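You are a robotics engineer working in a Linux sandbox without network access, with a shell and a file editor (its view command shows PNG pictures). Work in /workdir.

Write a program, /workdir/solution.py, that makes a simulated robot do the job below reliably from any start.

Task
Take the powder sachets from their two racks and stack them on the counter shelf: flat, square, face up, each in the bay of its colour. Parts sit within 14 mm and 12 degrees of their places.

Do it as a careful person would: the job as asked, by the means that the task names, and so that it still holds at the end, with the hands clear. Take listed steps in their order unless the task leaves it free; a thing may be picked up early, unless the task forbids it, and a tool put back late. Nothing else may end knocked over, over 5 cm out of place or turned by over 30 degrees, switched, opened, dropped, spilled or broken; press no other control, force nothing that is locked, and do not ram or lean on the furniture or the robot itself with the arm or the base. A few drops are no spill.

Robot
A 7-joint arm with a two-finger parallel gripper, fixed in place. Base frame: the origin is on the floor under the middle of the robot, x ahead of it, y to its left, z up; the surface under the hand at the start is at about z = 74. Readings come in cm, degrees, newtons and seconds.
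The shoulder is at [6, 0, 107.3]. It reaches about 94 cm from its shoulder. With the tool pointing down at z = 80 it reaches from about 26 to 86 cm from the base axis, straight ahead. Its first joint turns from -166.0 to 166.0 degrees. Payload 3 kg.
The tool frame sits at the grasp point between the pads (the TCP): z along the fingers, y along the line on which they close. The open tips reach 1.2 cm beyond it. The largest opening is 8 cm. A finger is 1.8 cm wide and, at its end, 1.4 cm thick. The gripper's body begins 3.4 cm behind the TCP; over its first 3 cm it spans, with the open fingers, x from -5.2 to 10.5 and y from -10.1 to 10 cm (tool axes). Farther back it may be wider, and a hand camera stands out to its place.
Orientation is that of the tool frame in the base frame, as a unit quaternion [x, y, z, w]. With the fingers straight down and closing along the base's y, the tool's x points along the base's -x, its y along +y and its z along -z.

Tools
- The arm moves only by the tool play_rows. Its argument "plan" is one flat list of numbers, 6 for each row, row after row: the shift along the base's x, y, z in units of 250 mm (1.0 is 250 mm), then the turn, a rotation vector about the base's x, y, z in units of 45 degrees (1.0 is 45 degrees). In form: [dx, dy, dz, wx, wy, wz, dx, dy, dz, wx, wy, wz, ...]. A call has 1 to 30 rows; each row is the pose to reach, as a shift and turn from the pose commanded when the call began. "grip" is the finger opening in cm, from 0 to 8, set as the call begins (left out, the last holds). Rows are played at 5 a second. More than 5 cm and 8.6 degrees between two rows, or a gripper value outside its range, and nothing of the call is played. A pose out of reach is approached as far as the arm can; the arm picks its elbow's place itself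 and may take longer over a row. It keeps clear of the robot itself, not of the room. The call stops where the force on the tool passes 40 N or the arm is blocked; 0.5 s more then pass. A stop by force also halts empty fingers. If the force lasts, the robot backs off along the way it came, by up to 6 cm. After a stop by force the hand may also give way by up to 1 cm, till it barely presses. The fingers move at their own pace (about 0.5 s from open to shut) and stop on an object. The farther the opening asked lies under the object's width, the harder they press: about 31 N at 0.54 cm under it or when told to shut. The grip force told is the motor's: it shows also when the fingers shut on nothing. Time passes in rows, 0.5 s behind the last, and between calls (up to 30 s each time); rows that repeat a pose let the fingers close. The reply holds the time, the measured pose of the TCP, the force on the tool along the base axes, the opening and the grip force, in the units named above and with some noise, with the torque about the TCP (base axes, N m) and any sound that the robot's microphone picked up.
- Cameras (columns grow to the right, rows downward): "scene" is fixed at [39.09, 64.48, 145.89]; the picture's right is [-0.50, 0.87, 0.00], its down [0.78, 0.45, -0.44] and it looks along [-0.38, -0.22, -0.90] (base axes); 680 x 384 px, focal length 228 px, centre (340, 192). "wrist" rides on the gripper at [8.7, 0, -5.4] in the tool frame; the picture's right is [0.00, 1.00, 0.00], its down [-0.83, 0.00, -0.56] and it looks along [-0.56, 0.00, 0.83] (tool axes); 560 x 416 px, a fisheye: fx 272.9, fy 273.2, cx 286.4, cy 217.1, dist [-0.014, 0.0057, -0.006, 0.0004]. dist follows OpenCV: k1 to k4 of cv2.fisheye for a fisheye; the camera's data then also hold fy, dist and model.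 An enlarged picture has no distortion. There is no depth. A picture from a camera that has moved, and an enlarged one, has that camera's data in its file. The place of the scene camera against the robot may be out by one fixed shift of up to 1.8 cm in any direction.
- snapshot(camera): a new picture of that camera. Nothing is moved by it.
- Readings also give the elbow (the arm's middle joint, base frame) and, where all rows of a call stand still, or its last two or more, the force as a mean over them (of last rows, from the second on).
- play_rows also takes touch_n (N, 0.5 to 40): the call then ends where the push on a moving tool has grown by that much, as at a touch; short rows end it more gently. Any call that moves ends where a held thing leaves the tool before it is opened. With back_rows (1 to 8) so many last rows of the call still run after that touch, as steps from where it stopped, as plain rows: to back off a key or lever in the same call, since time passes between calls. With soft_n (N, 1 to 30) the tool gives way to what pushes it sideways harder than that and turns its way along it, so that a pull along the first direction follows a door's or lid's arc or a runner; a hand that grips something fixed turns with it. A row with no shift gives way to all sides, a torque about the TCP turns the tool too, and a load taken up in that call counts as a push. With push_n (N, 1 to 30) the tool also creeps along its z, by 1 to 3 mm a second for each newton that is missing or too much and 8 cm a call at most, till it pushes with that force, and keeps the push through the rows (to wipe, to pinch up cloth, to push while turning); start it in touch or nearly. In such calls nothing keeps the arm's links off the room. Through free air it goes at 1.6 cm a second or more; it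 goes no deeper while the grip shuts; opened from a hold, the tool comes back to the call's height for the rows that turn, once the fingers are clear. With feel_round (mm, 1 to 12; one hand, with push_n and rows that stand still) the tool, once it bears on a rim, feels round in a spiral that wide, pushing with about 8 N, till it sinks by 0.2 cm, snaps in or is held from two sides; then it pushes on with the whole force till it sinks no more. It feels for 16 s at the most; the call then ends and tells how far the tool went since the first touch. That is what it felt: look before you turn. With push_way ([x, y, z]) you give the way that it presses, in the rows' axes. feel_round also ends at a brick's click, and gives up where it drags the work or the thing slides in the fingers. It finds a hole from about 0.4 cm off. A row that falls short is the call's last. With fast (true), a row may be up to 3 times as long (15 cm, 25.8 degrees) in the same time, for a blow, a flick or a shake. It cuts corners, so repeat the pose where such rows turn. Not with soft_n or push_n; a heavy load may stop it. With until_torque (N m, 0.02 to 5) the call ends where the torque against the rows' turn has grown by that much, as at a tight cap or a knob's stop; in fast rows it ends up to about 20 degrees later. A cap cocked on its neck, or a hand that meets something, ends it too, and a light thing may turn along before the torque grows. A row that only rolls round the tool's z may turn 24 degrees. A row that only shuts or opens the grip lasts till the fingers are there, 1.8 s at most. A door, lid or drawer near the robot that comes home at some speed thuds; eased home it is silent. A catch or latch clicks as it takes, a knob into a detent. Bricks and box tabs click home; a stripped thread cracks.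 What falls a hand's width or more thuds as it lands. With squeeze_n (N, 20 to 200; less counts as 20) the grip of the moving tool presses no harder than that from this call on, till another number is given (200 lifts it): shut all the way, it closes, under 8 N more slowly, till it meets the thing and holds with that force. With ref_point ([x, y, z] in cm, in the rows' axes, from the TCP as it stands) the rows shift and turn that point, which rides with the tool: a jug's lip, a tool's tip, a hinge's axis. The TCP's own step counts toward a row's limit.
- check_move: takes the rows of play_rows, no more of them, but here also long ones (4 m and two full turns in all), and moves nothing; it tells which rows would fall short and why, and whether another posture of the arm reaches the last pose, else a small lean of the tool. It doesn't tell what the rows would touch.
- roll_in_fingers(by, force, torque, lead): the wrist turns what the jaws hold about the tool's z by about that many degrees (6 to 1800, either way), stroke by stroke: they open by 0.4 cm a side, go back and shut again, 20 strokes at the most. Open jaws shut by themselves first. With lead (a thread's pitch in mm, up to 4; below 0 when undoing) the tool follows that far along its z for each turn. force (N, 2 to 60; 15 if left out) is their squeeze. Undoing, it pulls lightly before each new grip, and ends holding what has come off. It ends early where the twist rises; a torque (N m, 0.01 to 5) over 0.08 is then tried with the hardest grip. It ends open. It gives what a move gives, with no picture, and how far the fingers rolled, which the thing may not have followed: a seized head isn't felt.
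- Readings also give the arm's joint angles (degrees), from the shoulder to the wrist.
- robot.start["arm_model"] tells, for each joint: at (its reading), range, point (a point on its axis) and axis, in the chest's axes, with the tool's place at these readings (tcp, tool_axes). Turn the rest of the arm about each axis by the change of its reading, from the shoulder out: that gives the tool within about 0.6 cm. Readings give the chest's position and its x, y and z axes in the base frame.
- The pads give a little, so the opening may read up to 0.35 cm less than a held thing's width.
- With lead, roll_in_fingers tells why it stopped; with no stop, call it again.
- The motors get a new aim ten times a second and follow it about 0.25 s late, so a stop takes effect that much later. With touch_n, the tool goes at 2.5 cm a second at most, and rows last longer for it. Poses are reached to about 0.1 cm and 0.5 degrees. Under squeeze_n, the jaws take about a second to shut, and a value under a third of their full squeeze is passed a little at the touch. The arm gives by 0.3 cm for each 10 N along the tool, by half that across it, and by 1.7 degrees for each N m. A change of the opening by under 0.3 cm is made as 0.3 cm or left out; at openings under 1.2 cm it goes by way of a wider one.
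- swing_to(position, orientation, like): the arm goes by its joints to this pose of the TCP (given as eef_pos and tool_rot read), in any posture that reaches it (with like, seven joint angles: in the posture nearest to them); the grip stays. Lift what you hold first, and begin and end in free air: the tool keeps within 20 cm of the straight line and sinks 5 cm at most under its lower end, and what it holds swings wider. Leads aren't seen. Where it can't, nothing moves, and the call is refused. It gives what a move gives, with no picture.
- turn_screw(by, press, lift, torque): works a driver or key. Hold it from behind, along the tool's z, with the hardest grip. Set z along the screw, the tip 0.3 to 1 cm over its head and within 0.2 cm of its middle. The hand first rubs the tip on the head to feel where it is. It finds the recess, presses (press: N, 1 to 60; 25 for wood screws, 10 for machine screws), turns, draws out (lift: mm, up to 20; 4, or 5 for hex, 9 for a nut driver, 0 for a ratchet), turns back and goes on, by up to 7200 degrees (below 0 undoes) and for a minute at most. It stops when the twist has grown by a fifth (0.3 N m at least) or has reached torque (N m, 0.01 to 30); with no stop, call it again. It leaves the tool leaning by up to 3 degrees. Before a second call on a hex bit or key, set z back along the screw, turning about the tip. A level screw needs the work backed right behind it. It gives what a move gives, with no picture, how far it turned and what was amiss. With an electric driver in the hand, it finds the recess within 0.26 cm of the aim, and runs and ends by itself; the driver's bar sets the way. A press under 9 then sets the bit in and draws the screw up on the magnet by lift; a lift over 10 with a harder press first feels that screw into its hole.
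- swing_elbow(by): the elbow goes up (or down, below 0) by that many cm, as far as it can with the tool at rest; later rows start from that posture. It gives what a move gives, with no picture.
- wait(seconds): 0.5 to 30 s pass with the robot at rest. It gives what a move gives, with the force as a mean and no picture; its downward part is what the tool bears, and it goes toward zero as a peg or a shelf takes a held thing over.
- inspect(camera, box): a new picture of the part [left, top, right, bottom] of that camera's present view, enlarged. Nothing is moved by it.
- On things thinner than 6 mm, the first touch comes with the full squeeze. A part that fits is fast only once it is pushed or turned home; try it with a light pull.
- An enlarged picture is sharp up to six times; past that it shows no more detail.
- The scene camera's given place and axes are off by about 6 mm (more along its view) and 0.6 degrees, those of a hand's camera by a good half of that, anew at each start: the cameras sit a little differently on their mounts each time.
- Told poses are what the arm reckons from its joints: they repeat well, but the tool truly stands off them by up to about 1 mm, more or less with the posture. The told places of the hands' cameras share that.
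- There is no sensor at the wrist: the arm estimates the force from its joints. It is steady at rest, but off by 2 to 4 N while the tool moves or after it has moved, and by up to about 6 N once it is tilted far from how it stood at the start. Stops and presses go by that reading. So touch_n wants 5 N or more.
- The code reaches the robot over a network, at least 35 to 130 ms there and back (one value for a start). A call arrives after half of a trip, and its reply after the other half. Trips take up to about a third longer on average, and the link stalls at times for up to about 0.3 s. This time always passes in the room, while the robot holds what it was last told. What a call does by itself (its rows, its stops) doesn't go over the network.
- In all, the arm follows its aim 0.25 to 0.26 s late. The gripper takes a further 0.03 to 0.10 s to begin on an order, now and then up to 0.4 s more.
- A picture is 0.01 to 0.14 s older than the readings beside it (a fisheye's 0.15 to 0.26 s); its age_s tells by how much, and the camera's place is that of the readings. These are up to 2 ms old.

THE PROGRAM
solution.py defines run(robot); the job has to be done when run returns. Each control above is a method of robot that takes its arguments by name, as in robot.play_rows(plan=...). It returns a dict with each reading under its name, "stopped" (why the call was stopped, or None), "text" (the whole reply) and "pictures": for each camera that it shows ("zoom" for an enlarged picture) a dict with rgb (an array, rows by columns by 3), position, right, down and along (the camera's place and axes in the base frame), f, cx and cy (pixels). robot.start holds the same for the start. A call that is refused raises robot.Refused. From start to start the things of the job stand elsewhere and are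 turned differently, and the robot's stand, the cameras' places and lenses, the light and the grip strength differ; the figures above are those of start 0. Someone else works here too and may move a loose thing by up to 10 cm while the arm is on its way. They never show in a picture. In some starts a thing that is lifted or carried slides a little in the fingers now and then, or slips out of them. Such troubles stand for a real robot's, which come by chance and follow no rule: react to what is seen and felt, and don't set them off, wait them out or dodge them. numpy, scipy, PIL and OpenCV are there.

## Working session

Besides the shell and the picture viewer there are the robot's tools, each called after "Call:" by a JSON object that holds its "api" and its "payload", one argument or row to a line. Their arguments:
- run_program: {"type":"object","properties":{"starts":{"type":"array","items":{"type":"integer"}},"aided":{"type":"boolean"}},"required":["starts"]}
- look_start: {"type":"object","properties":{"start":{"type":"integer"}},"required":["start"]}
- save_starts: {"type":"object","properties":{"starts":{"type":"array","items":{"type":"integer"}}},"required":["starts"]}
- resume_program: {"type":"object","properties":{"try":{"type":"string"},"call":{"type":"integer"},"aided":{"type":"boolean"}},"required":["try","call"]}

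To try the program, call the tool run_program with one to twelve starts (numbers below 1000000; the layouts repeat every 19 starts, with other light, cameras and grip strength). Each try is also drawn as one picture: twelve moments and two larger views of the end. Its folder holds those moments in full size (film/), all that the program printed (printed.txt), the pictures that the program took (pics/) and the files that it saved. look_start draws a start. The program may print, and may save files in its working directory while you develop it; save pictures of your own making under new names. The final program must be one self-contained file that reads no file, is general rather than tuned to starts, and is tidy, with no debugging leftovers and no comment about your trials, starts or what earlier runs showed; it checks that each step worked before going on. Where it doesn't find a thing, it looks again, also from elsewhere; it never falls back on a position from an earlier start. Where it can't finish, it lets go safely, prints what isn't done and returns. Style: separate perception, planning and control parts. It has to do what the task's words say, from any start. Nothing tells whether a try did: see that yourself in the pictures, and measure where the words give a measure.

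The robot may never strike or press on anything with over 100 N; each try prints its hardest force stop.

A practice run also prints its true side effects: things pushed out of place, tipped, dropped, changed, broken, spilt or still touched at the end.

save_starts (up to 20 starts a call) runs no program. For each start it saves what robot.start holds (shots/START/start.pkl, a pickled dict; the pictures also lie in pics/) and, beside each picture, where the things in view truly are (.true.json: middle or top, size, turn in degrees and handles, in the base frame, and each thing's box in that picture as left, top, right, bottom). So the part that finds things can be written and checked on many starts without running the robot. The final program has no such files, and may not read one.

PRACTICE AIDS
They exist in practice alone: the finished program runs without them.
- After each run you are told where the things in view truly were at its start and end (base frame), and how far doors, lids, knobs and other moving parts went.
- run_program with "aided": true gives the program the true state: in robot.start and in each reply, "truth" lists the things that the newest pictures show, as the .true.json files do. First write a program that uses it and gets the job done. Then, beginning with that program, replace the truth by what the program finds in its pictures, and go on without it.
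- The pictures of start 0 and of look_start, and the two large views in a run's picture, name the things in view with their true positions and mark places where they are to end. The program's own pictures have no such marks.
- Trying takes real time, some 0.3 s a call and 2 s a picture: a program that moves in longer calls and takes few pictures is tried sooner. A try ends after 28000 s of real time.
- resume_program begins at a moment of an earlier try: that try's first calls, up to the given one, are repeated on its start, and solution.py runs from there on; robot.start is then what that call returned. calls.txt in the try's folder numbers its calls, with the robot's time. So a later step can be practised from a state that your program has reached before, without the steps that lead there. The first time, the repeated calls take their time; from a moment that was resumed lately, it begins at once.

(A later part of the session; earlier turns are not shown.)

```bash
cd /workdir; cat src/60_job*
```

```text
# =============================================================================
# The job
# =============================================================================

ATTEMPTS = 6        # at each step
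ROUNDS = 2          # through all the sachets


class Survey:
    """Takes the camera round, and keeps the poses and contents of the shelf and the racks."""

    def __init__(self, arm):
        self.arm, self.shelf, self.racks = arm, None, []

    def others(self, thing):
        return [other for other in (self.shelf, *self.racks) if other is not thing]

    def find_shelf(self):
        """Find the shelf, read its labels and calibrate the camera on it."""
        shoulder = self.arm.kinematics.shoulder
        for height in (108, 115):
            for bearing in (25, 0, 50, -25, -50):
                for view in self.arm.views_from([downward(shoulder + 38 * heading(bearing) + height * UP, bearing)]):
                    ahead = Shelf(np.append((shoulder + 55 * heading(bearing))[:2], bearing))
                    support, pose = search(view, ahead, (), 35.0, 60.0)
                    if support > 0.25 and self.examine(Shelf(pose)):
                        return
        raise Setback("the shelf was not found")

    def examine(self, shelf):
        views = list(self.arm.views_from(shelf_views(shelf)))
        if len(views) < 3:
            return False
        shelf.pose = search(views[0], shelf, (), 12.0, 20.0)[1]
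        mount, support = calibrate(views, shelf)
        shelf.colours = read_bays(views[0], shelf)
        if support < SURE or not shelf.colours:
            return False
        self.shelf, self.arm.mount = shelf, mount
        return True

    def find_rack(self, side):
        """Find the rack on one side of the shelf, and read it."""
        beside = np.append(Frame.on_table(self.shelf.pose).to_base((2, side * 33, 0))[:2], self.shelf.pose[2])
        rack = Rack(beside, side)
        for radius in (14.0, 24.0):
            for view in self.arm.views_from(rack_views(self.shelf, side)):
                support, pose = search(view, rack, self.others(rack), radius, 35.0)
                if support > SURE:
                    rack.pose = pose
                    self.racks.append(rack)
                    return self.read_rack(rack, [read_slots(view, rack)])
        raise Setback(f"{rack} was not found")

    def row_views(self, rack, slots):
        """Views of the rack from over these slots, or from over the last place of its row that is in reach."""
        for slot in slots:
            slot -= max(self.arm.kinematics.overreach(rack, slot), 0) / PITCH
            for view in self.arm.views_from([over_slot(rack, slot, HOVER)]):
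                if self.update(view, rack):
                    yield view

    def read_rack(self, rack, readings):
        """Add readings from along the rack's row until each unread slot's colour and facing are plain."""
        for view in self.row_views(rack, (0.5, 5.5, 2.5, 7, 4, 1.5)):
            readings.append(read_slots(view, rack))
            if len(readings) > 2:
                rack.slots = [new if old is UNREAD else old for old, new in zip(rack.slots, judge_slots(readings))]
            if UNREAD not in rack.slots:
                return

    def recount(self, rack):
        """Look into the slots again, for sachets that are gone from theirs or have dropped into another."""
        for view in self.row_views(rack, (7, 4, 1)):
            under = Frame.on_table(rack.pose).to_local(view.tool.origin)[0]
            for slot, sachet in enumerate(rack.slots):
                if abs(rack.slot_x(slot) - under) < 1.15 * PITCH:
                    rack.slots[slot] = (sachet or UNREAD) if slot_filled(view, rack, slot) else None
        if UNREAD in rack.slots:
            self.read_rack(rack, [])

    def update(self, view, thing):
        pose = track(view, thing, self.others(thing))
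        if pose is not None:
            thing.pose = pose
        return pose is not None

    def confirm(self, thing):
        """A view that shows the thing still standing where it stood: from here, or else from elsewhere."""
        before = thing.pose
        lookouts = shelf_views(thing)[:3] if thing is self.shelf else rack_views(self.shelf, thing.side)
        view = next((view for view in chain([self.arm.look()], self.arm.views_from(lookouts)) if self.update(view, thing)), None)
        if view is None or apart(before, thing.pose):
            raise Setback(f"{thing} was not {'where expected' if view else 'to be seen'}")
        return view

    def approach(self, thing, place):
        if not self.arm.swing(place):
            raise Setback(f"the hand did not get to {thing}")
        view = self.confirm(thing)
        if np.linalg.norm(view.tool.origin - place.origin) > 1.0:
            raise Setback(f"{thing} was not plain to see from close by")
        return view

    def things(self):
        return [self.shelf, *self.racks, *Beyond.all_round(self.shelf, self.racks)]

    def find_stray(self, colour, spot):
        """The frame of a sachet of that colour that lies about near the spot, or None."""
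        for _ in range(2):
            views = list(self.arm.views_from(views_round(self.shelf, spot)))
            if len(views) < 2:
                return None
            maps = [HueMap(view, self.things(), colour) for view in views]
            score, stray = fit_stray(maps, Relief.from_above(spot, [self.shelf, *self.racks]))
            if score < 0.035:
                return None
            if np.hypot(*(stray.origin - spot)[:2]) < 12:
                break
            spot = stray.origin
        return stray

    def seek(self, bay, spot):
        """The frame of the sachet that is missing from a bay: near the spot, or else anywhere round the shelf."""
        for spot in (spot, *Frame.on_table(self.shelf.pose).to_base([(2, 27, 0), (2, -27, 0), (-6, 0, 0)])):
            stray = self.find_stray(self.shelf.colours[bay], spot)
            if stray is not None and not on_its_stack(self.shelf, bay, stray):
                return stray
        raise Lost("it fell and was not found again")

    def stack_grown(self, bay):
        places = [over_bay(self.shelf, bay, SWING + 2, yaw) for yaw in (0, 180)]
        views = [view for view in self.arm.views_from(places) if self.update(view, self.shelf)]
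        return len(views) == 2 and stack_grown(views, self.shelf, bay)


class Job:
    """Moves the sachets one by one, colour by colour, and notes what it could not do."""

    def __init__(self, robot):
        self.arm = Arm(robot)
        self.survey = Survey(self.arm)
        self.setbacks = {}      # the last one of each task that is still open
        self.closed = set()     # bays on which nothing more may be laid

    @property
    def shelf(self):
        return self.survey.shelf

    def attempt(self, step, recover, *arguments):
        """Repeat a step until it works, recovering after each setback."""
        for left in reversed(range(ATTEMPTS)):
            try:
                return step(*arguments)
            except Setback:
                recover()
                if not left:
                    raise

    def let_go(self):
        """Open the fingers, if they are shut, and take them straight up."""
        if self.arm.gap < PICK_OPENING - 0.3:
            self.arm.grip(PICK_OPENING)
        self.arm.rise(HOVER, step=1.5)

    def lift_clear(self):
        """Take the held sachet back up to where it can be carried."""
        self.arm.rise(HOVER, step=1.5)

    # ---- at the racks

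    def pinch(self, rack, slot):
        """Shut the fingers on the top edge of the sachet in a slot."""
        arm = self.arm
        view = self.survey.approach(rack, over_slot(rack, slot, HOVER))
        if not slot_filled(view, rack, slot):
            raise Setback("its slot is empty")
        arm.move(over_slot(rack, slot, SACHET_TOP + 6), grip=PICK_OPENING)
        if not arm.move(over_slot(rack, slot, SACHET_TOP - 0.8), step=0.5, touch_n=8):
            raise Setback("the fingers met something on their way down")
        # Their thick roots pass between the neighbours only once the fingers are nearly shut.
        arm.move(arm.tool, arm.tool, over_slot(rack, slot, SACHET_TOP - PINCH), step=0.25, touch_n=8, grip=SNUG_OPENING)
        arm.grip(0)
        if not arm.holds() or not pinched_right(arm.look(), rack.slots[slot].colour):
            raise Setback("the fingers missed it")

    def slide(self, rack, distance):
        """Draw the rack in along its row by the pinched sachet, or push it back."""
        before, row = self.arm.tool, heading(rack.pose[2])
        slid = self.arm.move(before.shifted(-distance * row), step=0.5, touch_n=15)
        drawn = (before.origin - self.arm.tool.origin) @ row
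        rack.pose, rack.drawn = rack.pose - drawn * row, rack.drawn + drawn
        if not slid:
            raise Setback(f"{rack} did not slide")

    def take(self, rack, slot):
        """Lift a sachet out; gives the hold on it, or None if it slipped and did not fall back into its slot.

        A rack is drawn in while some of its sachets are out of reach, and pushed back once none are.
        """
        arm, filled = self.arm, rack.known()
        if arm.kinematics.overreach(rack, slot) > 0.5:
            self.pinch(rack, filled[0])
            self.slide(rack, arm.kinematics.overreach(rack, filled[-1]))
            self.let_go()
        self.pinch(rack, slot)
        room = -arm.kinematics.overreach(rack, filled[-1])
        if rack.drawn > 0.5 and (room > rack.drawn or len(filled) == 1):
            self.slide(rack, -min(rack.drawn, room))
        lifted = arm.rise(CARRY + WIDTH - PINCH, step=1.5) and arm.holds()
        if not lifted:
            self.let_go()
            if slot_filled(self.survey.approach(rack, over_slot(rack, slot, HOVER)), rack, slot):
                raise Setback("it slipped back into its slot")
        sachet, rack.slots[slot] = rack.slots[slot], None
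        row, across, _ = turn(UP, rack.pose[2]).T @ arm.tool.axes
        return Hold(np.sign(sachet.facing * row[1]), offset=sachet.shift * across[0]) if lifted else None

    def return_rack(self, rack):
        """Push back a rack that is still drawn in."""
        known = rack.known()
        if not known:
            raise Setback("it holds no sachet to push it by")
        self.pinch(rack, known[0])
        self.slide(rack, -min(rack.drawn, -self.arm.kinematics.overreach(rack, known[0])))
        self.let_go()

    # ---- at the shelf

    def stand(self, bay, hold):
        """Set the held sachet on its lower edge on the stack; gives the plan to go on with, or None if it fell."""
        arm, shelf = self.arm, self.shelf
        entry = Laying(shelf, bay, hold).entry()
        if arm.carry(*plan_carry(shelf, arm.tool, entry)):
            self.survey.confirm(shelf)
        if not arm.holds():
            return None
        laying = Laying(shelf, bay, hold)
        if np.linalg.norm(arm.tool.origin - entry.origin) > 1.0:
            raise Setback("the hand did not get to the shelf")
        if arm.move(laying.standing(3.5), step=2.0):
            arm.move(laying.standing(0.5 - hold.doubt), step=0.25, touch_n=6)
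        elif arm.holds():
            raise Setback("it met something on its way down")
        return laying if arm.holds() else None

    def tip_over(self, laying):
        """Let the standing sachet sink over, with a finger under it as far as the hand can follow."""
        arm = self.arm
        arm.grip(PICK_OPENING)
        arm.move(laying.propping(57, PICK_OPENING), step=0.6)
        arm.move(*(laying.propping(slope, LAY_OPENING) for slope in (48, 40, 30)), laying.released(),
                 step=0.5, grip=LAY_OPENING)

    def see_top(self, bay):
        """The pose in its bay of the top sachet; looks from here first, then from elsewhere."""
        places = [over_bay(self.shelf, bay, SWING + 2, yaw) for yaw in (0, 180)] + shelf_views(self.shelf)[1:3]
        for view in chain([self.arm.look()], self.arm.views_from(places)):
            pose = read_top(view, self.shelf, bay) if self.survey.update(view, self.shelf) else None
            if pose is not None:
                return pose
        return None

    def square_up(self, bay):
        """Push the top sachet home from the front while it is out of its place; False unless it lies flat and face up."""
        arm = self.arm
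        for left in reversed(range(3)):
            arm.rise(SWING)
            pose = self.see_top(bay)
            if pose is None or not needs_nudge(pose):
                return pose is not None
            before, home = plan_nudge(self.shelf, bay, pose)
            if left and arm.swing(at_height(before, HOVER)) and arm.move(before, step=0.5, touch_n=8):
                arm.move(home, step=0.3, touch_n=10)
                arm.move(before, step=1.0)
        raise Setback("the top sachet lies askew or too far forward")

    def count_in(self, bay):
        """Count one more sachet in a bay and square it up; False, and not counted, unless it lies flat and face up."""
        self.shelf.counts[bay] += 1
        lies = self.square_up(bay)
        self.shelf.counts[bay] -= not lies
        return lies

    def check_stack(self, bay):
        if not self.arm.swing(over_bay(self.shelf, bay, SWING)) or not self.square_up(bay):
            raise Setback("its top sachet is not seen to lie flat and face up")

    def in_order(self, bay):
        if not self.arm.swing(over_bay(self.shelf, bay, SWING + 2)):
            return False
        return self.see_top(bay) is not None if self.shelf.counts[bay] else floor_bare(self.arm.look(), self.shelf, bay)

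    # ---- after a fall

    def reach_down(self, place, opening):
        """Bring the fingers to a place among the things; False if they touched something on the last part."""
        above, before, _ = way_in(place)
        if not self.arm.swing(above) or not self.arm.move(before, step=0.5, touch_n=10, grip=opening):
            raise Setback("the hand did not get to it")
        return self.arm.move(place, step=0.3, touch_n=6)

    def lift_stray(self, hold):
        """Shut the fingers on a stray's edge, gently till it has turned into line; lift it, and turn the hand upright."""
        arm = self.arm
        arm.grip(0, squeeze_n=20)
        high = ENTRY + hold.span - hold.depth + abs(hold.offset) / 2
        lifted = arm.rise(high, step=0.6) or arm.rise(high, step=0.6)
        arm.grip(0, squeeze_n=200)
        if not lifted or not arm.holds():
            raise Setback("it did not come up")
        arm.move(upright(arm.tool), spin=6.0)
        return replace(hold, depth=min(hold.depth, np.interp(arm.gap, (0.3, 1.1, 1.15), (-1.2, 0.3, PINCH))))

    def pinch_up(self, pinch):
        if not self.reach_down(pinch.place, pinch.opening):
            self.arm.move(way_in(self.arm.tool)[1], step=1.0)
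            raise Setback("the fingers met something on their way to it")
        return self.lift_stray(pinch.hold)

    def scoop_up(self, scoop):
        arm, (first, *pushing) = self.arm, scoop.pushing
        if not self.reach_down(first, WIDE_OPENING) or not arm.move(*pushing, step=0.4, spin=2.0, touch_n=12):
            raise Setback("the fingers met something on their way to it")
        arm.move(*scoop.raising, step=0.8)
        return self.lift_stray(scoop.hold)

    def push_along(self, path):
        if self.reach_down(path[0], 0):
            self.arm.move(*path[1:], step=0.5, touch_n=8)
        self.arm.move(self.arm.tool.toward(path[0], 0.2))

    def take_up(self, stray, colour, tried):
        """Take up a stray as its place allows; gives the hold on it, or None if it was only pushed to a better place."""
        kinematics, relief = self.arm.kinematics, Relief.from_above(stray.origin, self.survey.things())
        for rack in self.survey.racks:
            if found := in_slot(rack, stray, colour):
                slot, rack.slots[slot] = found
                return self.attempt(self.take, self.let_go, rack, slot)
        if pinch := plan_pinch(stray, relief, kinematics, tried):
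            tried.append(pinch.place)
            return self.pinch_up(pinch)
        if scoop := plan_scoop(self.shelf, stray, relief, kinematics):
            return self.scoop_up(scoop)
        if path := plan_push(stray, relief, kinematics):
            return self.push_along(path)
        raise Setback("it fell and lies where the fingers can't get at it")

    def make_good(self, bay):
        """Bring a fallen sachet onto its stack."""
        tried, reason = [], "it fell again and again"
        for left in reversed(range(ATTEMPTS + 3)):
            self.let_go()
            spot = self.arm.tool.origin
            if self.survey.stack_grown(bay) and self.count_in(bay):
                return
            try:
                hold = left and self.take_up(self.survey.seek(bay, spot), self.shelf.colours[bay], tried)
                if hold:
                    self.lay(bay, hold)
            except Setback as setback:
                reason = setback
                if isinstance(setback, Lost) or "get at" in str(setback): break
        self.closed.update(other for other in range(BAYS) if not self.in_order(other))
        raise Lost(reason)

    # ---- the whole

    def lay(self, bay, hold):
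        """Lay the held sachet on its stack; False if it fell."""
        laying = self.attempt(self.stand, self.lift_clear, bay, hold)
        if laying:
            self.tip_over(laying)
        return laying is not None

    def transfer(self, rack, slot, bay):
        hold = self.attempt(self.take, self.let_go, rack, slot)
        if not (hold and self.lay(bay, hold) and self.count_in(bay)):
            self.make_good(bay)

    def perform(self, task, step, *arguments):
        """Do a step; if it fails, let go, note that and leave the way free for the next."""
        self.setbacks.pop(task, None)
        try:
            step(*arguments)
        except Setback as setback:
            self.setbacks[task] = setback
            self.let_go()

    def fill(self, bay, most=None):
        """Bring the bay its sachets, or so many of them, from the nearer rack first."""
        colour = self.shelf.colours[bay]
        racks = sorted(self.survey.racks, key=lambda rack: -rack.side * self.shelf.bay_y(bay))
        places = [(rack, slot) for rack in racks for slot in reversed(rack.filled()) if rack.slots[slot].colour == colour]
        for rack, slot in places[:most]:
            if bay not in self.closed:
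                self.perform(f"the {colour} sachet from slot {slot + 1} of {rack}", self.transfer, rack, slot, bay)

    def work(self):
        survey = self.survey
        survey.find_shelf()
        for side in (1, -1):
            self.perform(f"the sachets on the {SIDES[side]}", survey.find_rack, side)
        # A sachet that falls on another can be scooped up; on a bay's bare floor it lies sunk behind the lip.
        for bay in (0, BAYS - 1, *range(1, BAYS - 1)):
            self.fill(bay, most=1)
        for _ in range(ROUNDS):
            if any(rack.filled() for rack in survey.racks):
                for bay in range(BAYS):
                    self.fill(bay)
                for rack in survey.racks:
                    survey.recount(rack)
        for rack in survey.racks:
            if rack.drawn > 1.5:
                self.perform(f"pushing back {rack}", self.attempt, self.return_rack, self.let_go, rack)
        for bay, colour in enumerate(self.shelf.colours):
            if self.shelf.counts[bay]:
                self.perform(f"the {colour} stack", self.check_stack, bay)

    def report(self):
        lines = [f"{task}: {setback}" for task, setback in self.setbacks.items()]
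        lines += [f"{len(rack.filled())} sachets are left in {rack}" for rack in self.survey.racks if rack.filled()]
        return "\n".join(f"Not done: {line}" for line in lines) or f"Done: {sum(self.shelf.counts)} sachets are stacked."


def run(robot):
    job = Job(robot)
    job.perform("the job", job.work)
    job.arm.rise(PARK)
    print(job.report())
```

```bash
cd /workdir; cat src/40_plan*
```

```text
# =============================================================================
# Planning
# =============================================================================

REACH = 78.5                    # from the shoulder's axis, with the fingers down and the elbow still bent
HOVER, SWING, PARK = 96.0, 99.5, 108.0          # heights of the tool: on straight ways, on swings, at the end
CARRY, ENTRY = 86.7, 88.4                       # of a carried sachet's lower edge: on its way, over its bay
LANE = 2.5                      # in the shelf's frame: where sachets are carried along it
SNUG_OPENING, PICK_OPENING, LAY_OPENING, WIDE_OPENING = 1.7, 2.3, 4.2, 8.0
LEAN = 16.0                     # of a sachet as it is stood in its bay, to keep the fingers off the right divider
LOWEST = 83.6                   # of the leaning tool, to keep the palm off the left divider
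FOOT, HEEL = 1.15, 0.85         # from the divider to the middle of its lower edge: as stood, and once let go
SHORT_FOOT = 4.3                # from the back wall, so that a short edge is stood clear of the stack's bevel
SKEW = 35.0                     # at which a short edge enters its bay, to have room on both sides
HEAVES = (0, 7, 12, 18)                         # by which a finger may steepen a leaning stray
RISES = (0, 15, 30, 45, 55, 62)                 # out of a stray's plane, at which the fingers may come to it


def heading(degrees):
    return turn(UP, degrees)[:, 0]


def downward(point, yaw, tilt=0.0):
    """The tool at a point with its fingers down; its camera is on the side opposite to `yaw`."""
    return Frame(np.array(point, float), turn(UP, yaw) @ turn((0, 1, 0), tilt) @ np.diag([-1.0, 1.0, -1.0]))


def at_height(tool, height):
    return tool.shifted(UP * (height - tool.origin[2]))


def upright(tool):
    """The tool turned the shortest way till its fingers point down."""
    axis = np.cross(tool.axes[:, 2], -UP)
    return Frame(tool.origin, turn(axis / (np.linalg.norm(axis) + 1e-9), angle_of(-tool.axes[2, 2])) @ tool.axes)


class Kinematics:
    """The arm's model, to choose postures with the elbow up."""

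    def __init__(self, start):
        model = start["arm_model"]
        self.rest = np.array(model["at"], float)
        self.low, self.high = np.array(model["range"], float).T + [[6.0], [-6.0]]
        self.points = np.array(model["point"], float) + start["chest position"]
        self.axes = np.array(model["axis"], float)
        self.axes /= np.linalg.norm(self.axes, axis=1, keepdims=True)
        self.tool = Frame(np.array(model["tcp"], float) + start["chest position"], np.array(model["tool_axes"]).T)
        self.shoulder = self.points[1] * (1, 1, 0)

    def forward(self, joints):
        """The tool's frame and the Jacobian (lengths in units of 30 cm) at these joint angles."""
        turns = Rotation.from_rotvec(self.axes * np.radians(joints - self.rest)[:, None]).as_matrix()
        link, points, axes = Frame(np.zeros(3), np.eye(3)), [], []
        for point, axis, rotation in zip(self.points, self.axes, turns):
            points.append(link.to_base(point))
            axes.append(link.axes @ axis)
            link = Frame(link.to_base(point - rotation @ point), link.axes @ rotation)
        tool = Frame(link.to_base(self.tool.origin), link.axes @ self.tool.axes)
        return tool, np.vstack([np.cross(axes, tool.origin - points).T / 30, np.transpose(axes)])

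    def posture(self, goal):
        """Joint angles that put the tool at the goal, or None."""
        away = goal.origin - self.shoulder
        bearing = np.degrees(np.arctan2(away[1], away[0]))
        yaw = np.degrees(np.arctan2(-goal.axes[0, 1], goal.axes[1, 1]))
        middle = (self.low[6] + self.high[6]) / 2
        natural = np.array([bearing, 20, 0, 110, 0, 50, middle + wrap(bearing - yaw - middle)])
        joints = np.clip(natural, self.low, self.high)
        for step in range(50):
            tool, jacobian = self.forward(joints)
            error = np.append((goal.origin - tool.origin) / 30, Rotation.from_matrix(goal.axes @ tool.axes.T).as_rotvec())
            free = np.ones(7, bool)
            for _ in range(2):
                part = jacobian * free
                inverse = part.T @ np.linalg.inv(part @ part.T + 1e-3 * np.eye(6))
                change = np.degrees(inverse @ error)
                if step < 20:
                    change += 0.3 * (np.eye(7) - inverse @ part) @ ((natural - joints) * free)
                free &= ~((joints <= self.low) & (change < 0) | (joints >= self.high) & (change > 0))
            joints = np.clip(joints + change * min(1, 20 / (np.abs(change).max() + 1e-9)), self.low, self.high)
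        return joints if np.linalg.norm(error) < 0.005 else None

    def within_reach(self, tool):
        """The tool's frame, drawn in toward the shoulder as far as needed."""
        away = (tool.origin - self.shoulder) * (1, 1, 0)
        return tool.shifted(away * min(0, REACH / np.linalg.norm(away) - 1))

    def overreach(self, rack, slot):
        """How far the rack has to slide along its row toward the robot for the slot to be in reach."""
        along, across, _ = Frame.on_table(rack.pose).to_local(self.shoulder)
        return rack.slot_x(slot) - along - np.sqrt(max(REACH ** 2 - across ** 2, 0))


def shelf_views(shelf):
    """Places from which to see the shelf: from its front first, then from its other sides."""
    frame, yaw = Frame.on_table(shelf.pose), shelf.pose[2]
    return [downward(frame.to_base((-3, 0, 104)), yaw, 8), downward(frame.to_base((0, 4, 102)), yaw - 90),
            downward(frame.to_base((0, -4, 102)), yaw + 90), downward(frame.to_base((0, 0, 97)), yaw + 180)]


def rack_views(shelf, side):
    """Places from which to see what stands beside the shelf."""
    frame, yaw = Frame.on_table(shelf.pose), shelf.pose[2]
    return [downward(frame.to_base((x, side * y, z)), yaw + 90 * side)
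            for x, y, z in ((0, 28, 101), (-6, 24, 104), (4, 32, 104))]


def over_slot(rack, slot, height):
    """The tool over a slot, ready to pinch, with its camera on the side of the shelf."""
    return downward(Frame.on_table(rack.pose).to_base((rack.slot_x(slot), 0, height)), rack.pose[2] + 90 * rack.side)


def over_bay(shelf, bay, height, yaw=0.0):
    return downward(Frame.on_table(shelf.pose).to_base((0, shelf.bay_y(bay), height)), shelf.pose[2] + yaw)


def views_round(shelf, spot):
    """Places from which to see a spot on or near the shelf from all sides."""
    return [at_height(downward(spot - 8 * heading(yaw), yaw), 103) for yaw in shelf.pose[2] + np.array([-90, 0, 90, 180])]


class Laying:
    """Places of the tool that stand a sachet by a wall of its bay and let it sink over, face up.

    Held by a long edge it stands by the right divider, else by the back wall; `bay` has its y the way it sinks.
    """

    def __init__(self, shelf, bay, hold):
        yaw, self.wall, self.foot, self.skew = (0, BAY_WIDE, FOOT + hold.doubt / 2, 0) if hold.span == WIDTH else (90, BAY_DEEP, SHORT_FOOT, SKEW)
        above = over_bay(shelf, bay, 0, yaw + (180 if hold.face > 0 else 0))
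        self.hold, self.upright, self.level = hold, above.axes, shelf.level(bay)
        self.bay = Frame(above.to_base((-hold.offset, 0, 0)), turn(UP, shelf.pose[2] + yaw))

    def standing(self, lift=0.0):
        """The tool with the leaning sachet's lower edge `lift` above the stack; the higher, the wider of the wall."""
        sin, cos, reach = np.sin(np.radians(LEAN)), np.cos(np.radians(LEAN)), self.hold.span - self.hold.depth
        y = self.foot - self.wall + reach * sin + np.clip(0.2 * (lift - 0.5), 0, 0.6)
        z = max(self.level + THICK / 2 * sin + reach * cos + lift, LOWEST)
        return Frame(self.bay.to_base((0, y, z)), turn(self.bay.axes[:, 0], -LEAN) @ turn(UP, np.interp(lift, (0, 3.5), (0, self.skew))) @ self.upright)

    def entry(self):
        return at_height(self.standing(WIDTH), ENTRY + self.hold.span - self.hold.depth)

    def propping(self, slope, opening):
        """The upright tool as one finger bears the sachet's top edge, as low as the palm may go."""
        span = self.hold.span - THICK
        pad = HEEL - self.wall + span * np.cos(np.radians(slope)) + THICK / 2
        tip = max(self.level + span * np.sin(np.radians(slope)), BACK_TOP + 0.4 - PALM - TIP)
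        return Frame(self.bay.to_base((0, pad - opening / 2, tip + TIP)), self.upright)

    def released(self):
        """The tool once its finger has left the sachet."""
        return self.propping(30, LAY_OPENING).shifted(0.5 * (self.bay.axes[:, 1] + UP))


def plan_carry(shelf, tool, entry):
    """The way to a bay, low over the rack and the row of bays: into the lane, then turning, then along it."""
    frame, turned = Frame.on_table(shelf.pose), upright(entry).axes
    (_, first, _), (_, last, height) = frame.to_local([tool.origin, entry.origin])
    inside = np.clip(first, -BAY_PITCH, BAY_PITCH)
    legs = ((first + np.clip(inside - first, -3, 3), tool.axes), (inside, turned), (last, turned))
    return [Frame(frame.to_base((LANE, y, height + CARRY - ENTRY)), axes) for y, axes in legs] + [entry]


def needs_nudge(pose):
    """Whether a sachet at this pose in its bay is askew, or too far toward the front, where no wall holds it."""
    return pose[0] < -0.75 or abs(pose[2]) > 7


def plan_nudge(shelf, bay, pose):
    """The tool before the front edge of a bay's top sachet, and where it has pushed that edge home."""
    tip = max(shelf.level(bay) - LAYER + 0.3, LIP_TOP + 0.3)
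    home = Frame.on_table(shelf.pose).to_base((-LENGTH / 2 - FINGER_HALF, shelf.bay_y(bay), tip + TIP))
    return [downward(home - way * heading(shelf.pose[2]), shelf.pose[2]) for way in (2.5 - min(pose[0], 0), 0.0)]


def in_shelf(shelf, stray):
    """A stray's place in the shelf's frame, its turn from lying square (-90 to 90) and its slope."""
    along = Frame.on_table(shelf.pose).axes.T @ stray.axes[:, 0]
    return (Frame.on_table(shelf.pose).to_local(stray.origin), wrap(2 * np.degrees(np.arctan2(along[1], along[0]))) / 2,
            angle_of(abs(stray.axes[2, 2])))


def on_its_stack(shelf, bay, stray):
    """Whether a stray lies face up on the bay's stack, a nudge at most from its place."""
    (x, y, z), yaw, slope = in_shelf(shelf, stray)
    placed = abs(x) < 2.8 and abs(y - shelf.bay_y(bay)) < 2.5 and abs(z - shelf.level(bay)) < 2.3
    return placed and abs(yaw) < 14 and slope < 12 and stray.axes[2, 2] > 0


def in_slot(rack, stray, colour):
    """The empty slot into which a stray has dropped and how it stands there, or None."""
    frame = Frame.on_table(rack.pose)
    (x, y, z), facing = frame.to_local(stray.origin), frame.axes[:, 0] @ stray.axes[:, 2]
    slot = int(np.clip(np.rint(x / PITCH + (SLOTS - 1) / 2), 0, SLOTS - 1))
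    sunk = abs(x - rack.slot_x(slot)) < 1.2 and abs(y) < 4.5 and z < RACK_TOP + 1.0 and abs(stray.axes[2, 0]) < 0.2
    return (slot, Sachet(colour, int(np.sign(facing)), y)) if sunk and abs(facing) > 0.95 and not rack.slots[slot] else None


def finger_points(opening):
    """Points all over the room that the fingers take as they shut from this opening, in the tool frame."""
    points = grid(FINGER_HALF * np.arange(-1, 1.1, 0.5), np.linspace(-1, 1, 27), np.arange(-PALM, TIP + 0.1, 0.46))
    x, share, z = points.reshape(-1, 3).T
    return np.c_[x, share * (opening / 2 + FINGER_THICK + 0.9 * (z < -0.7)), z]


def body_points():
    """Points all over the palm, the camera and the wrist, in the tool frame."""
    parts = [grid(np.linspace(-3.2, 3.2, 15), np.linspace(-10.1, 10.1, 43), (-PALM, -5, -7, -10)),
             grid(np.linspace(-5.2, 11.3, 35), np.linspace(-1.8, 1.8, 9), (-5.7, -8, -10.7)),
             grid(np.linspace(-6, 6, 9), np.linspace(-6, 6, 9), (-12, -18, -24, -30))]
    return np.vstack([part.reshape(-1, 3) for part in parts])


def way_in(place):
    """How the fingers come to a place among the things: from above, and the last part along themselves."""
    before = place.shifted(-5 * place.axes[:, 2])
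    return [at_height(before, SWING), before, place]


def effort(places, points, relief, kinematics):
    """How far the elbow folds on the way in to the places and through them; infinite if the hand has no room or the arm no posture."""
    above, before, first = way_in(places[0])
    places = [above, above.toward(before, 0.6), before, before.toward(first, 0.5), before.toward(first, 0.75), *places]
    if any(relief.clearance(place.to_base(points)).min() < 0.2 for place in reversed(places)):
        return np.inf
    postures = np.array(list(takewhile(lambda posture: posture is not None, map(kinematics.posture, places))))
    return postures[:, 3].max() if len(postures) == len(places) and np.abs(np.diff(postures, axis=0)).max() < 150 else np.inf


@dataclass
class Pinch:
    """A way to take up a stray by an edge; if the fingers shut on it at a slant, it turns into line as it is lifted."""
    hold: Hold
    place: Frame
    opening: float
    cost: float


def pinches(stray):
    """Ways to take a stray by one of its edges, whether there is room for them or not.

    The top edge of a leaning one may be met with a fingertip only: as the fingers shut, they heave it up between them.
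    """
    normal = stray.axes[:, 2] * np.sign(stray.axes[2, 2])
    for (axis, span, edge), sign, heave, rise in product(((0, LENGTH, WIDTH), (1, WIDTH, LENGTH)), BOTH, HEAVES, RISES):
        out = sign * stray.axes[:, axis]
        along = np.cross(out, normal)
        inward, upper = -turn(along, heave + rise) @ out, turn(along, heave + rise) @ normal
        if inward[2] > -0.6 or upper[2] < -0.1 or heave and out[2] < 0.45:
            continue
        heaved = span * (turn(along, heave) @ out - out)
        for depth, slack, side, offset in product((PINCH, 1.2, 0.3), (4.0, 2.5), BOTH, np.linspace(-1, 1, 9) * (edge / 2 - 1.2)):
            slant = (depth + TIP) * np.tan(np.radians(rise))
            opening = slant + slack + 2 * heaved @ upper
            if opening > WIDE_OPENING + 1 or depth + TIP + heaved @ inward < (1.6 if rise > 40 else 0.5):
                continue
            axes = np.c_[side * np.cross(upper, inward), side * upper, inward]
            place = stray.origin + span / 2 * out + heaved - offset * axes[:, 0] + depth * inward + slant / 2 * upper
            hold = Hold(np.sign(stray.axes[:, 2] @ normal) * side, span, depth, offset, doubt=1.0)
            cost = (rise + 4 * heave) / 20 + abs(offset) / 2 + 2 / (depth + 0.2) + 4 * (1 + inward[2]) + 5 / slack + span / 6
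            yield Pinch(hold, Frame(place, axes), min(opening, WIDE_OPENING), cost)


def plan_pinch(stray, relief, kinematics, tried=()):
    """The surest way to take up a stray by an edge that stands free, apart from the places tried; or None."""
    body = body_points()
    for pinch in sorted(pinches(stray), key=lambda pinch: pinch.cost):
        fresh = all(np.linalg.norm(pinch.place.origin - place.origin) > 1.0 for place in tried)
        if fresh and effort([pinch.place], np.vstack([finger_points(pinch.opening), body]), relief, kinematics) < np.inf:
            return pinch
    return None


def plan_push(stray, relief, kinematics):
    """Places of the shut tool that push a stray along, on what bears it, till it can be pinched; or None."""
    hand, points = np.vstack([finger_points(0), body_points()]), stray.to_base(sachet_print()[0])
    under = -THICK * stray.axes[:, 2] * np.sign(stray.axes[2, 2])
    for distance, (axis, span), sign in product(np.arange(2.0, 17.0, 1.5), ((0, LENGTH), (1, WIDTH)), BOTH):
        inward, along = sign * stray.axes[:, axis], stray.axes[:, 1 - axis]
        yaw = np.degrees(np.arctan2(inward[1], inward[0]))
        way = heading(yaw)
        moving = points + np.linspace(0, distance + 0.6, 12)[:, None, None] * way
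        leading = ((points - stray.origin) @ way > 1.0) & (points[:, 2] > stray.origin[2] - 1.0)
        if abs(inward[2]) > 0.25 or relief.clearance(moving).min() < -0.5 or relief.clearance(moving[-1, leading] + under).min() > 0:
            continue
        for aside, facing in product((0, 3 * along[2]), (0, 180, 90, -90)):
            edge = stray.origin - span / 2 * inward + aside * along + (TIP - 0.35 - abs(along[2])) * UP
            edge -= (FINGER_THICK if facing % 180 else FINGER_HALF) * way
            path = [downward(edge + step * way, yaw + facing) for step in (-1.0, distance / 2, distance + 0.6)]
            if effort(path, hand, relief, kinematics) < np.inf:
                if plan_pinch(stray.shifted(distance * way), relief, kinematics):
                    return path
                break
    return None


class Scoop:
    """A way to take up a stray that lies flat on a stack: one pad of the open tool raises it against the back wall.

    The edge holds on the pad by friction alone, so the way keeps cutting into the wall, and the light shelf
    gives by about a centimetre.
    """
    FIRST_LEAN, SINK = 15.0, 0.8

    def __init__(self, shelf, stray, side, lean):
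        (x, y, _), yaw, _ = in_shelf(shelf, stray)
        bay = shelf.bay_at(y)
        self.shelf, self.side, self.lean, self.level, self.y = shelf, side, lean, shelf.level(bay), shelf.bay_y(bay)
        low, high = self.level + LOW, max(self.level + 0.25, LIP_TOP + 0.55)
        middles = [(np.array([x, y, 0]) - 1.5 * heading(yaw), yaw)]
        middles += [(np.array([self.touching(angle), self.y, 0]), angle) for angle in np.linspace(yaw, 0, 5)]
        self.pushing = [self.pad(middle - LENGTH / 2 * heading(angle) + high * UP, self.FIRST_LEAN, angle) for middle, angle in middles]
        self.pushing.append(self.pad((BAY_DEEP - LENGTH, self.y, low), self.FIRST_LEAN))
        self.raising = [self.bearing(slope, self.level + THICK / 2 - low) for slope in np.r_[0:16:2.5, 20:66 - lean:5]]
        self.raising.append(self.in_line())
        face = np.sign(stray.axes[2, 2] * self.raising[-1].axes[:, 1] @ heading(shelf.pose[2]))
        self.hold = Hold(face, LENGTH, offset=np.clip(y - self.y, -0.6, 0.6) * self.raising[-1].axes[:, 0] @ heading(shelf.pose[2] + 90), doubt=1.5)

    @staticmethod
    def touching(yaw):
        """The x of the sachet's middle as it meets the wall at that angle."""
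        return BAY_DEEP - np.abs(heading(yaw)) @ (LENGTH / 2, WIDTH / 2, 0)

    def leaning(self, lean, yaw=0.0):
        """The axes of the tool as it leans away from the wall, and its directions toward the wall and to the wrist."""
        leaning = turn(UP, self.shelf.pose[2] + yaw) @ turn((0, 1, 0), -lean)
        return leaning @ downward(UP, 90 * self.side).axes, leaning[:, 0], leaning[:, 2]

    def pad(self, point, lean, yaw=0.0, depth=0.0):
        """The tool with the near finger's pad at a point in the shelf's frame, `depth` from its tip."""
        axes, ahead, back = self.leaning(lean, yaw)
        return Frame(Frame.on_table(self.shelf.pose).to_base(point) + WIDE_OPENING / 2 * ahead + (TIP - depth) * back, axes)

    def bearing(self, slope, depth):
        """The tool as it bears the near edge; once the sachet is steep, that edge slides up the pad."""
        sin, cos = np.sin(np.radians(slope)), np.cos(np.radians(slope))
        x = BAY_DEEP + np.interp(slope, (0, 10, 45), (0.2, 0.75, 1.7)) - LENGTH * cos
        z = self.level + LENGTH * sin + max(THICK / 2 - BEVEL * sin, -self.SINK)
        return self.pad((x, self.y, z), np.interp(slope, (7, 20), (self.FIRST_LEAN, self.lean)),
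                        depth=np.interp(slope + self.lean, (58, 75), (depth, 2.5)))

    def in_line(self):
        axes, _, back = self.leaning(self.lean)
        foot = Frame.on_table(self.shelf.pose).to_base((BAY_DEEP + 1.0, self.y, self.level - self.SINK))
        return Frame(foot + (LENGTH - PINCH) * back, axes)
LOW = 0.05


def plan_scoop(shelf, stray, relief, kinematics):
    """The way to take up a stray that lies flat and lengthwise on a stack, or None."""
    (x, y, z), yaw, slope = in_shelf(shelf, stray)
    bay = shelf.bay_at(y)
    in_bay = abs(x) < BAY_DEEP and abs(y - shelf.bay_y(bay)) < 3 and abs(yaw) < 35
    if not in_bay or not shelf.counts[bay] or z > min(shelf.level(bay) + 2.5, WALL_TOP - 0.7) or slope > 15:
        return None
    for lean, side in product((20.0, 15.0), BOTH):
        scoop = Scoop(shelf, stray, side, lean)
        if effort([scoop.pushing[0], *scoop.raising[::4], scoop.raising[-1]], body_points(), relief, kinematics) < np.inf:
            return scoop
    return None


def astride_wall(pose, bay):
    """The tool ready to pinch the top of the back wall of a shelf that stands at this pose."""
    return downward(Frame.on_table(pose).to_base((BAY_DEEP + WALL / 2, Shelf.bay_y(bay), BACK_TOP + 0.5)), pose[2] + 90)
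```

```bash
cd /workdir; cat src/50_control.py src/35_stray.py src/30_read.py
```

```text
# =============================================================================
# Control
# =============================================================================

class Setback(Exception):
    """A step did not work."""


class Lost(Setback):
    """A fallen sachet could not be brought onto its stack."""


class Arm:
    """Moves of the tool to frames in the base, and pictures of its camera."""

    def __init__(self, robot):
        self.robot, self.state = robot, robot.start
        self.kinematics = Kinematics(robot.start)
        self.mount = np.zeros(6)
        self.settled = False    # whether a picture, which is a little old, would show the tool where it is

    @property
    def tool(self):
        return Frame(np.array(self.state["eef_pos"], float), Rotation.from_quat(self.state["tool_rot"]).as_matrix())

    @property
    def gap(self):
        return self.state["finger_gap"]

    def holds(self):
        return 0.15 < self.gap < 1.25 * THICK and self.state["grip_force"] > 8

    def swing(self, goal):
        """Rise into free air and go to the goal; False if there is no way or the move was stopped."""
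        posture = self.kinematics.posture(goal)
        if posture is None or not self.rise(HOVER - 1):
            return False
        try:
            self.state = self.robot.swing_to(position=goal.origin.tolist(), like=posture.tolist(),
                                             orientation=Rotation.from_matrix(goal.axes).as_quat().tolist())
        except self.robot.Refused:
            return False
        self.settled = False
        return not self.state["stopped"]

    def move(self, *goals, step=3.0, spin=None, rest=0, **options):
        """Go straight through the goals at `step` cm and `spin` degrees a row, then rest; False if it fell short."""
        path, spin = [self.tool], spin or min(8.0, 4 * step)
        for goal in goals:
            last = path[-1]
            count = int(max(np.linalg.norm(goal.origin - last.origin) / step, np.linalg.norm(last.turn_to(goal)) / spin)) + 1
            path += [last.toward(goal, (k + 1) / count) for k in range(count)]
        path += [path[-1]] * rest
        for first in range(0, len(path) - 1, 30):
            begin = path[first]
            rows = [np.append((frame.origin - begin.origin) / 25, begin.turn_to(frame) / 45)
                    for frame in path[first + 1:first + 31]]
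            try:
                self.state = self.robot.play_rows(plan=np.concatenate(rows).tolist(), **options)
            except self.robot.Refused:
                return False
            self.settled = rest > 0 and not self.state["stopped"]
            if self.state["stopped"]:
                return False
        return np.linalg.norm(self.tool.origin - path[-1].origin) < 0.5

    def carry(self, first, turned, *onward):
        """Go through these places; from the first to the second, turn the way that the wrist's range allows."""
        posture = self.kinematics.posture(turned)
        if posture is None:
            return False
        midway = self.kinematics.forward((posture + self.state["joint angles"]) / 2)[0]
        halfway = first.toward(turned, 0.5)
        if halfway.axes[:, 0] @ midway.axes[:, 0] < 0:
            halfway = Frame(halfway.origin, turn(UP, 180) @ halfway.axes)
        return self.move(first, halfway, turned, *onward, step=5.0, spin=20.0, rest=1, fast=True)

    def rise(self, height, step=3.0):
        return self.tool.origin[2] > height - 0.3 or self.move(at_height(self.tool, height), step=step)

    def grip(self, opening, **options):
        self.move(rest=4, grip=opening, **options)

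    def look(self):
        if not self.settled:
            self.move(rest=1)
        picture = self.robot.snapshot(camera="wrist")["pictures"]["wrist"]
        return View(picture, self.tool, hand_solids(self.gap), self.mount)

    def views_from(self, places):
        """A view from each of the places that the arm gets to, or from as near as it reaches."""
        for place in places:
            if self.swing(self.kinematics.within_reach(place)):
                yield self.look()


class Relief:
    """The heights at which the rays from an eye to the table's points first meet one of the things."""
    CELL, SPAN = 0.3, 48.0

    def __init__(self, eye, things):
        self.eye, self.corner = eye, eye[:2] - self.SPAN
        steps = np.arange(0, 2 * self.SPAN, self.CELL)
        self.table = grid(self.corner[0] + steps, self.corner[1] + steps, [TABLE])[:, :, 0]
        self.height = self.hit_height(solids_of(things))

    @staticmethod
    def from_above(spot, things):
        return Relief(np.append(spot[:2], 1e4), things)

    def hit_height(self, solids):
        return self.eye[2] + first_hit(self.eye, self.table, solids) * (TABLE - self.eye[2])

    def cells(self, points):
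        rays = points - self.eye
        cast = self.eye[:2] + rays[..., :2] * (TABLE - self.eye[2]) / rays[..., 2:]
        index = np.clip(np.rint((cast - self.corner) / self.CELL).astype(int), 0, len(self.table) - 1)
        return index[..., 0], index[..., 1]

    def clearance(self, points):
        return points[..., 2] - self.height[self.cells(points)]


class HueMap(Relief):
    """How strongly a view shows a colour's hue, and how far that is from what the known things would show."""

    def __init__(self, view, things, colour):
        super().__init__(view.camera.origin, things)
        along = view.colours(self.table)[1] @ HUES.T
        shown = np.clip(along.max(-1), 0, 1) * (along.argmax(-1) == COLOURS.index(colour))
        expected = np.zeros_like(shown)
        for thing in things:
            for solid, hue in thing.patches(colour):
                expected[self.hit_height(Frame.on_table(thing.pose).place([solid])) > np.maximum(self.height - 0.2, TABLE)] = hue
        self.shown, self.surprise = (cv2.GaussianBlur(image, (0, 0), 1.3) for image in (shown, (shown - expected) ** 2 - shown ** 2))
        self.height[~view.sees(self.table)] = np.inf
        self.height[[0, -1]] = self.height[:, [0, -1]] = np.inf

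    def gain(self, points, hues):
        """How much better the view is explained if the points have these hues."""
        cells = self.cells(points)
        return (self.surprise[cells] + hues * (2 * self.shown[cells] - hues)) * (points[..., 2] > self.height[cells] - 0.3)


def sachet_print():
    """Points all over a sachet, and the strength of its hue there on its face and on its back."""
    points = grid(np.linspace(-1, 1, 33)[1::2] * LENGTH / 2, np.linspace(-1, 1, 21)[1::2] * WIDTH / 2, [0.0]).reshape(-1, 3)
    x, y, _ = points.T

    def within(half_x, low_y, high_y):
        return np.clip(half_x - np.abs(x) + 0.5, 0, 1) * np.clip(np.minimum(y - low_y, high_y - y) + 0.5, 0, 1)

    face = 0.8 - 0.2 * within(BAND_HALF, -3.8, BAND_NEAR) - 0.8 * within(BAND_HALF, BAND_NEAR, BAND_FAR)
    return points, face, 0.8 - 0.52 * within(6.3, -3.2, 3.2)


def explained(maps, relief, centres, axes):
    """How much of the views' colour a sachet explains in each of these poses; less if it floats or is inside something."""
    local, face, back = sachet_print()
    points = centres[:, None] + local @ axes.swapaxes(1, 2)
    clearance = relief.clearance(points)
    score = 0.3 * clearance.clip(-1, 0).mean(1) - 0.05 * (clearance.min(1) - 1.5).clip(0)
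    for hue_map in maps:
        rays = hue_map.eye - centres
        facing = (rays * axes[:, :, 2]).sum(1) / rays[:, 2]
        area = (np.abs(facing) + 0.05) * ((hue_map.eye[2] - TABLE) / rays[:, 2]) ** 2
        surface = points + (0.25 * THICK * np.sign(facing)[:, None] * axes[:, :, 2])[:, None]
        score += area * hue_map.gain(surface, np.where(facing[:, None] > 0, face, back)).mean(1) / len(maps)
    return score


def fit_stray(maps, relief):
    """The score and frame (z out of its face) of the sachet that best explains the maps, by a random search."""
    x, y, _ = relief.eye
    spots = grid(x + np.arange(-30, 31), y + np.arange(-30, 31), np.arange(TABLE + 0.7, 92)).reshape(-1, 3)
    gains = [np.mean([hue_map.gain(spots, hue) for hue_map in maps], 0) for hue in (0.28, 0.7)]
    chance = np.max(gains, 0).clip(1e-3) ** 2 * (relief.clearance(spots) < WIDTH)
    random = np.random.default_rng(0)
    centres = random.choice(spots, 4096, p=chance / chance.sum()) + random.normal(0, 1.5, (4096, 3))
    turns = Rotation.random(4096, random)
    flips = Rotation.from_rotvec(np.pi * np.vstack([np.eye(3), np.zeros((12, 3))]))
    scores = explained(maps, relief, centres, turns.as_matrix())
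    for step, kept in zip(np.geomspace(2.0, 0.12, 36), np.geomspace(300, 2, 36).astype(int)):
        parents = np.argsort(-scores)[:kept].repeat(1500 // kept)
        noise = step * random.normal(size=(len(parents), 6)) * random.random((len(parents), 1))
        centres = centres[parents] + noise[:, :3]
        turns = Rotation.from_rotvec(noise[:, 3:] / 5) * turns[parents] * flips[random.integers(15, size=len(parents))]
        scores = explained(maps, relief, centres, turns.as_matrix()).reshape(kept, -1)
        scores = np.where(scores == scores.max(1, keepdims=True), scores, -9).ravel()
    best = scores.argmax()
    return scores[best], Frame(centres[best], turns[best].as_matrix())
HUES = np.array([(0.693, 0.721), (0.668, -0.744), (-0.164, 0.986)])     # of COLOURS, as directions of chroma


def colour_votes(view, points):
    """For each colour, the share of the points that clearly have its hue."""
    chroma = view.colours(points.reshape(-1, 3))[1]
    along = chroma @ HUES.T
    clear = along.max(1) > 0.35
    return np.bincount(along.argmax(1)[clear], minlength=len(COLOURS)) / max(len(chroma), 1)


def lettering(view, points, seen):
    """The contrast along rows of points 1 mm apart: high on the name band, low on a sachet's back."""
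    brightness = view.read(view.log, view.project(points)).mean(-1)
    detail = brightness - uniform_filter1d(brightness, 21, axis=-1)
    return np.sqrt(np.mean(detail[seen] ** 2))


def read_bays(view, shelf):
    """The colour of each bay's label, or None unless all three are plain to see."""
    colours = []
    for bay in range(BAYS):
        label = grid([BAY_DEEP], shelf.bay_y(bay) + np.linspace(-0.8, 0.8, 15) * LABEL_HALF,
                     np.linspace(LABEL_LOW + 0.6, LABEL_HIGH - 0.6, 4))
        votes = colour_votes(view, Frame.on_table(shelf.pose).to_base(label))
        colours.append(COLOURS[votes.argmax()] if votes.max() > 0.6 else None)
    return colours if set(colours) == set(COLOURS) else None


def read_slot(view, rack, slot):
    """Votes for the colour of the sachet in the slot, and a vote (-1 to 1) for its facing."""
    frame, x = Frame.on_table(rack.pose), rack.slot_x(slot)
    aside = frame.to_local(view.camera.origin)[0] - x
    top = grid([x], np.arange(-7.4, 7.5, 0.2), SACHET_TOP - np.arange(0, 0.35, 0.1))
    ends = grid([x], np.outer([-1, 1], np.arange(6.6, 7.6, 0.15)).ravel(), SACHET_TOP - np.arange(0.2, 2, 0.15))
    seams = frame.to_base(np.vstack([top.reshape(-1, 3), ends.reshape(-1, 3)]))
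    votes = colour_votes(view, seams[view.sees(seams)])
    band = grid([x + 0.52 * np.sign(aside)], np.arange(-4.5, 4.5, 0.1), SACHET_TOP - np.arange(1.3, 2.8, 0.15))
    band = frame.to_base(band[0].swapaxes(0, 1))
    seen = view.sees(band, [rack])
    if abs(aside) < 5 or seen.mean() < 0.8:
        return votes, 0.0
    return votes, np.sign(aside) * np.clip((lettering(view, band, seen) - 0.085) / 0.03, -1, 1)


def read_slots(view, rack):
    return [read_slot(view, rack, slot) for slot in range(SLOTS)]


def judge_slots(readings):
    """What each slot holds, by the votes of several views; UNREAD where they don't make it plain."""
    sachets = []
    for slot in zip(*readings):
        votes, facing = (np.sum(column, 0) for column in zip(*slot))
        plain = abs(facing) > 0.8 and np.diff(np.sort(votes))[-1] > 0.65
        sachets.append(Sachet(COLOURS[votes.argmax()], int(np.sign(facing))) if plain else UNREAD)
    return sachets


def slot_filled(view, rack, slot):
    """Whether a slot, seen from above, shows the print and folds of a sachet rather than bare wood."""
    frame = Frame.on_table(rack.pose)
    side = np.sign(frame.to_local(view.camera.origin)[1])
    strip = grid(rack.slot_x(slot) + np.arange(-0.7, 0.71, 0.1), side * np.arange(-2.5, 6.5, 0.1), [SACHET_TOP - 2])
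    log = view.read(view.log, view.project(frame.to_base(strip[:, :, 0])))
    detail = np.sqrt(np.mean((log - uniform_filter1d(log, 31, axis=1)) ** 2, axis=(1, 2)))
    return detail.max() + np.sqrt(np.diff(log, axis=-1).var(1).sum(-1)).max() > 0.23


def pinched_right(view, colour):
    """Whether the fingers are on a seam of that colour, with the rack's side where it should be from there."""
    seam = view.tool.to_base(grid(np.arange(3.5, 7, 0.05), np.arange(-0.25, 0.26, 0.05), [-PINCH]))
    side = grid(BLOCK_HALF + np.array([-1.0, 1.0]), [-2, -1.75, -1.5, 1.5, 1.75, 2], [view.tool.origin[2] - RACK_TOP])
    wood, counter = np.linalg.norm(view.colours(view.tool.to_base(side[:, :, 0]))[1], axis=-1).mean(1)
    return colour_votes(view, seam)[COLOURS.index(colour)] > 0.08 and wood > counter + 0.1


def match_band(views, shelf, bay, level):
    """How well, and at which pose in the bay, the colourless name band of a sachet lying on `level` fits."""
    cell, slack = 0.1, 30
    xs, ys = (cell * np.arange(-half - slack, half + slack + 1) for half in np.rint([LENGTH, WIDTH] / np.array(2 * cell)))
    x, y = np.meshgrid(np.abs(xs[slack:-slack]), ys[slack:-slack], indexing="ij")
    band = (x < BAND_HALF) & (y > BAND_NEAR) & (y < BAND_FAR)
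    ring = (x < BAND_HALF + 0.6) & (y > BAND_NEAR - 0.5) & (y < BAND_FAR + 0.4) & ~band
    weight = np.where(x > BAND_HALF - 0.6, 3.0, 1.0)
    pattern = weight * ring / weight[ring].sum() - weight * band / weight[band].sum()
    points = grid(xs, ys, [level + 0.75 * THICK])[:, :, 0]
    hue, found = HUES[COLOURS.index(shelf.colours[bay])], []
    for yaw in np.add.outer((0, 180), np.arange(-15, 15.1, 1.5)).ravel():
        in_bay = Frame.on_table(shelf.pose).to_base(Frame.on_table((0, shelf.bay_y(bay), yaw)).to_base(points))
        tint = np.mean([np.clip(4 * view.colours(in_bay)[1] @ hue - 0.8, 0, 1) for view in views], 0)
        score = cv2.matchTemplate(np.float32(tint), np.float32(pattern), cv2.TM_CCORR)
        shift = cell * (np.array(np.unravel_index(score.argmax(), score.shape)) - slack)
        found.append((score.max(), np.append(turn(UP, yaw)[:2, :2] @ shift, wrap(2 * yaw) / 2)))
    return max(found, key=lambda match: match[0])


def read_top(view, shelf, bay):
    """The pose in its bay of the top sachet, or None unless it has the bay's colour and lies flat and face up."""
    level = shelf.level(bay) - LAYER
    score, pose = match_band([view], shelf, bay, level)
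    raised = match_band([view], shelf, bay, level + 2 * LAYER)[0]
    return pose if score > max(0.55, raised) else None


def stack_grown(views, shelf, bay):
    """Whether one more sachet than counted lies face up in a bay, by the parallax between opposite views."""
    counted, grown = (match_band(views, shelf, bay, shelf.level(bay) - k * LAYER)[0] for k in (1.4, 0.4))
    return grown > max(0.55, counted)


def floor_bare(view, shelf, bay):
    floor = grid(np.arange(-7, 7.1, 0.5), shelf.bay_y(bay) + np.arange(-4.5, 4.6, 0.5), [SHELF_FLOOR])
    return colour_votes(view, Frame.on_table(shelf.pose).to_base(floor)).sum() < 0.04
```

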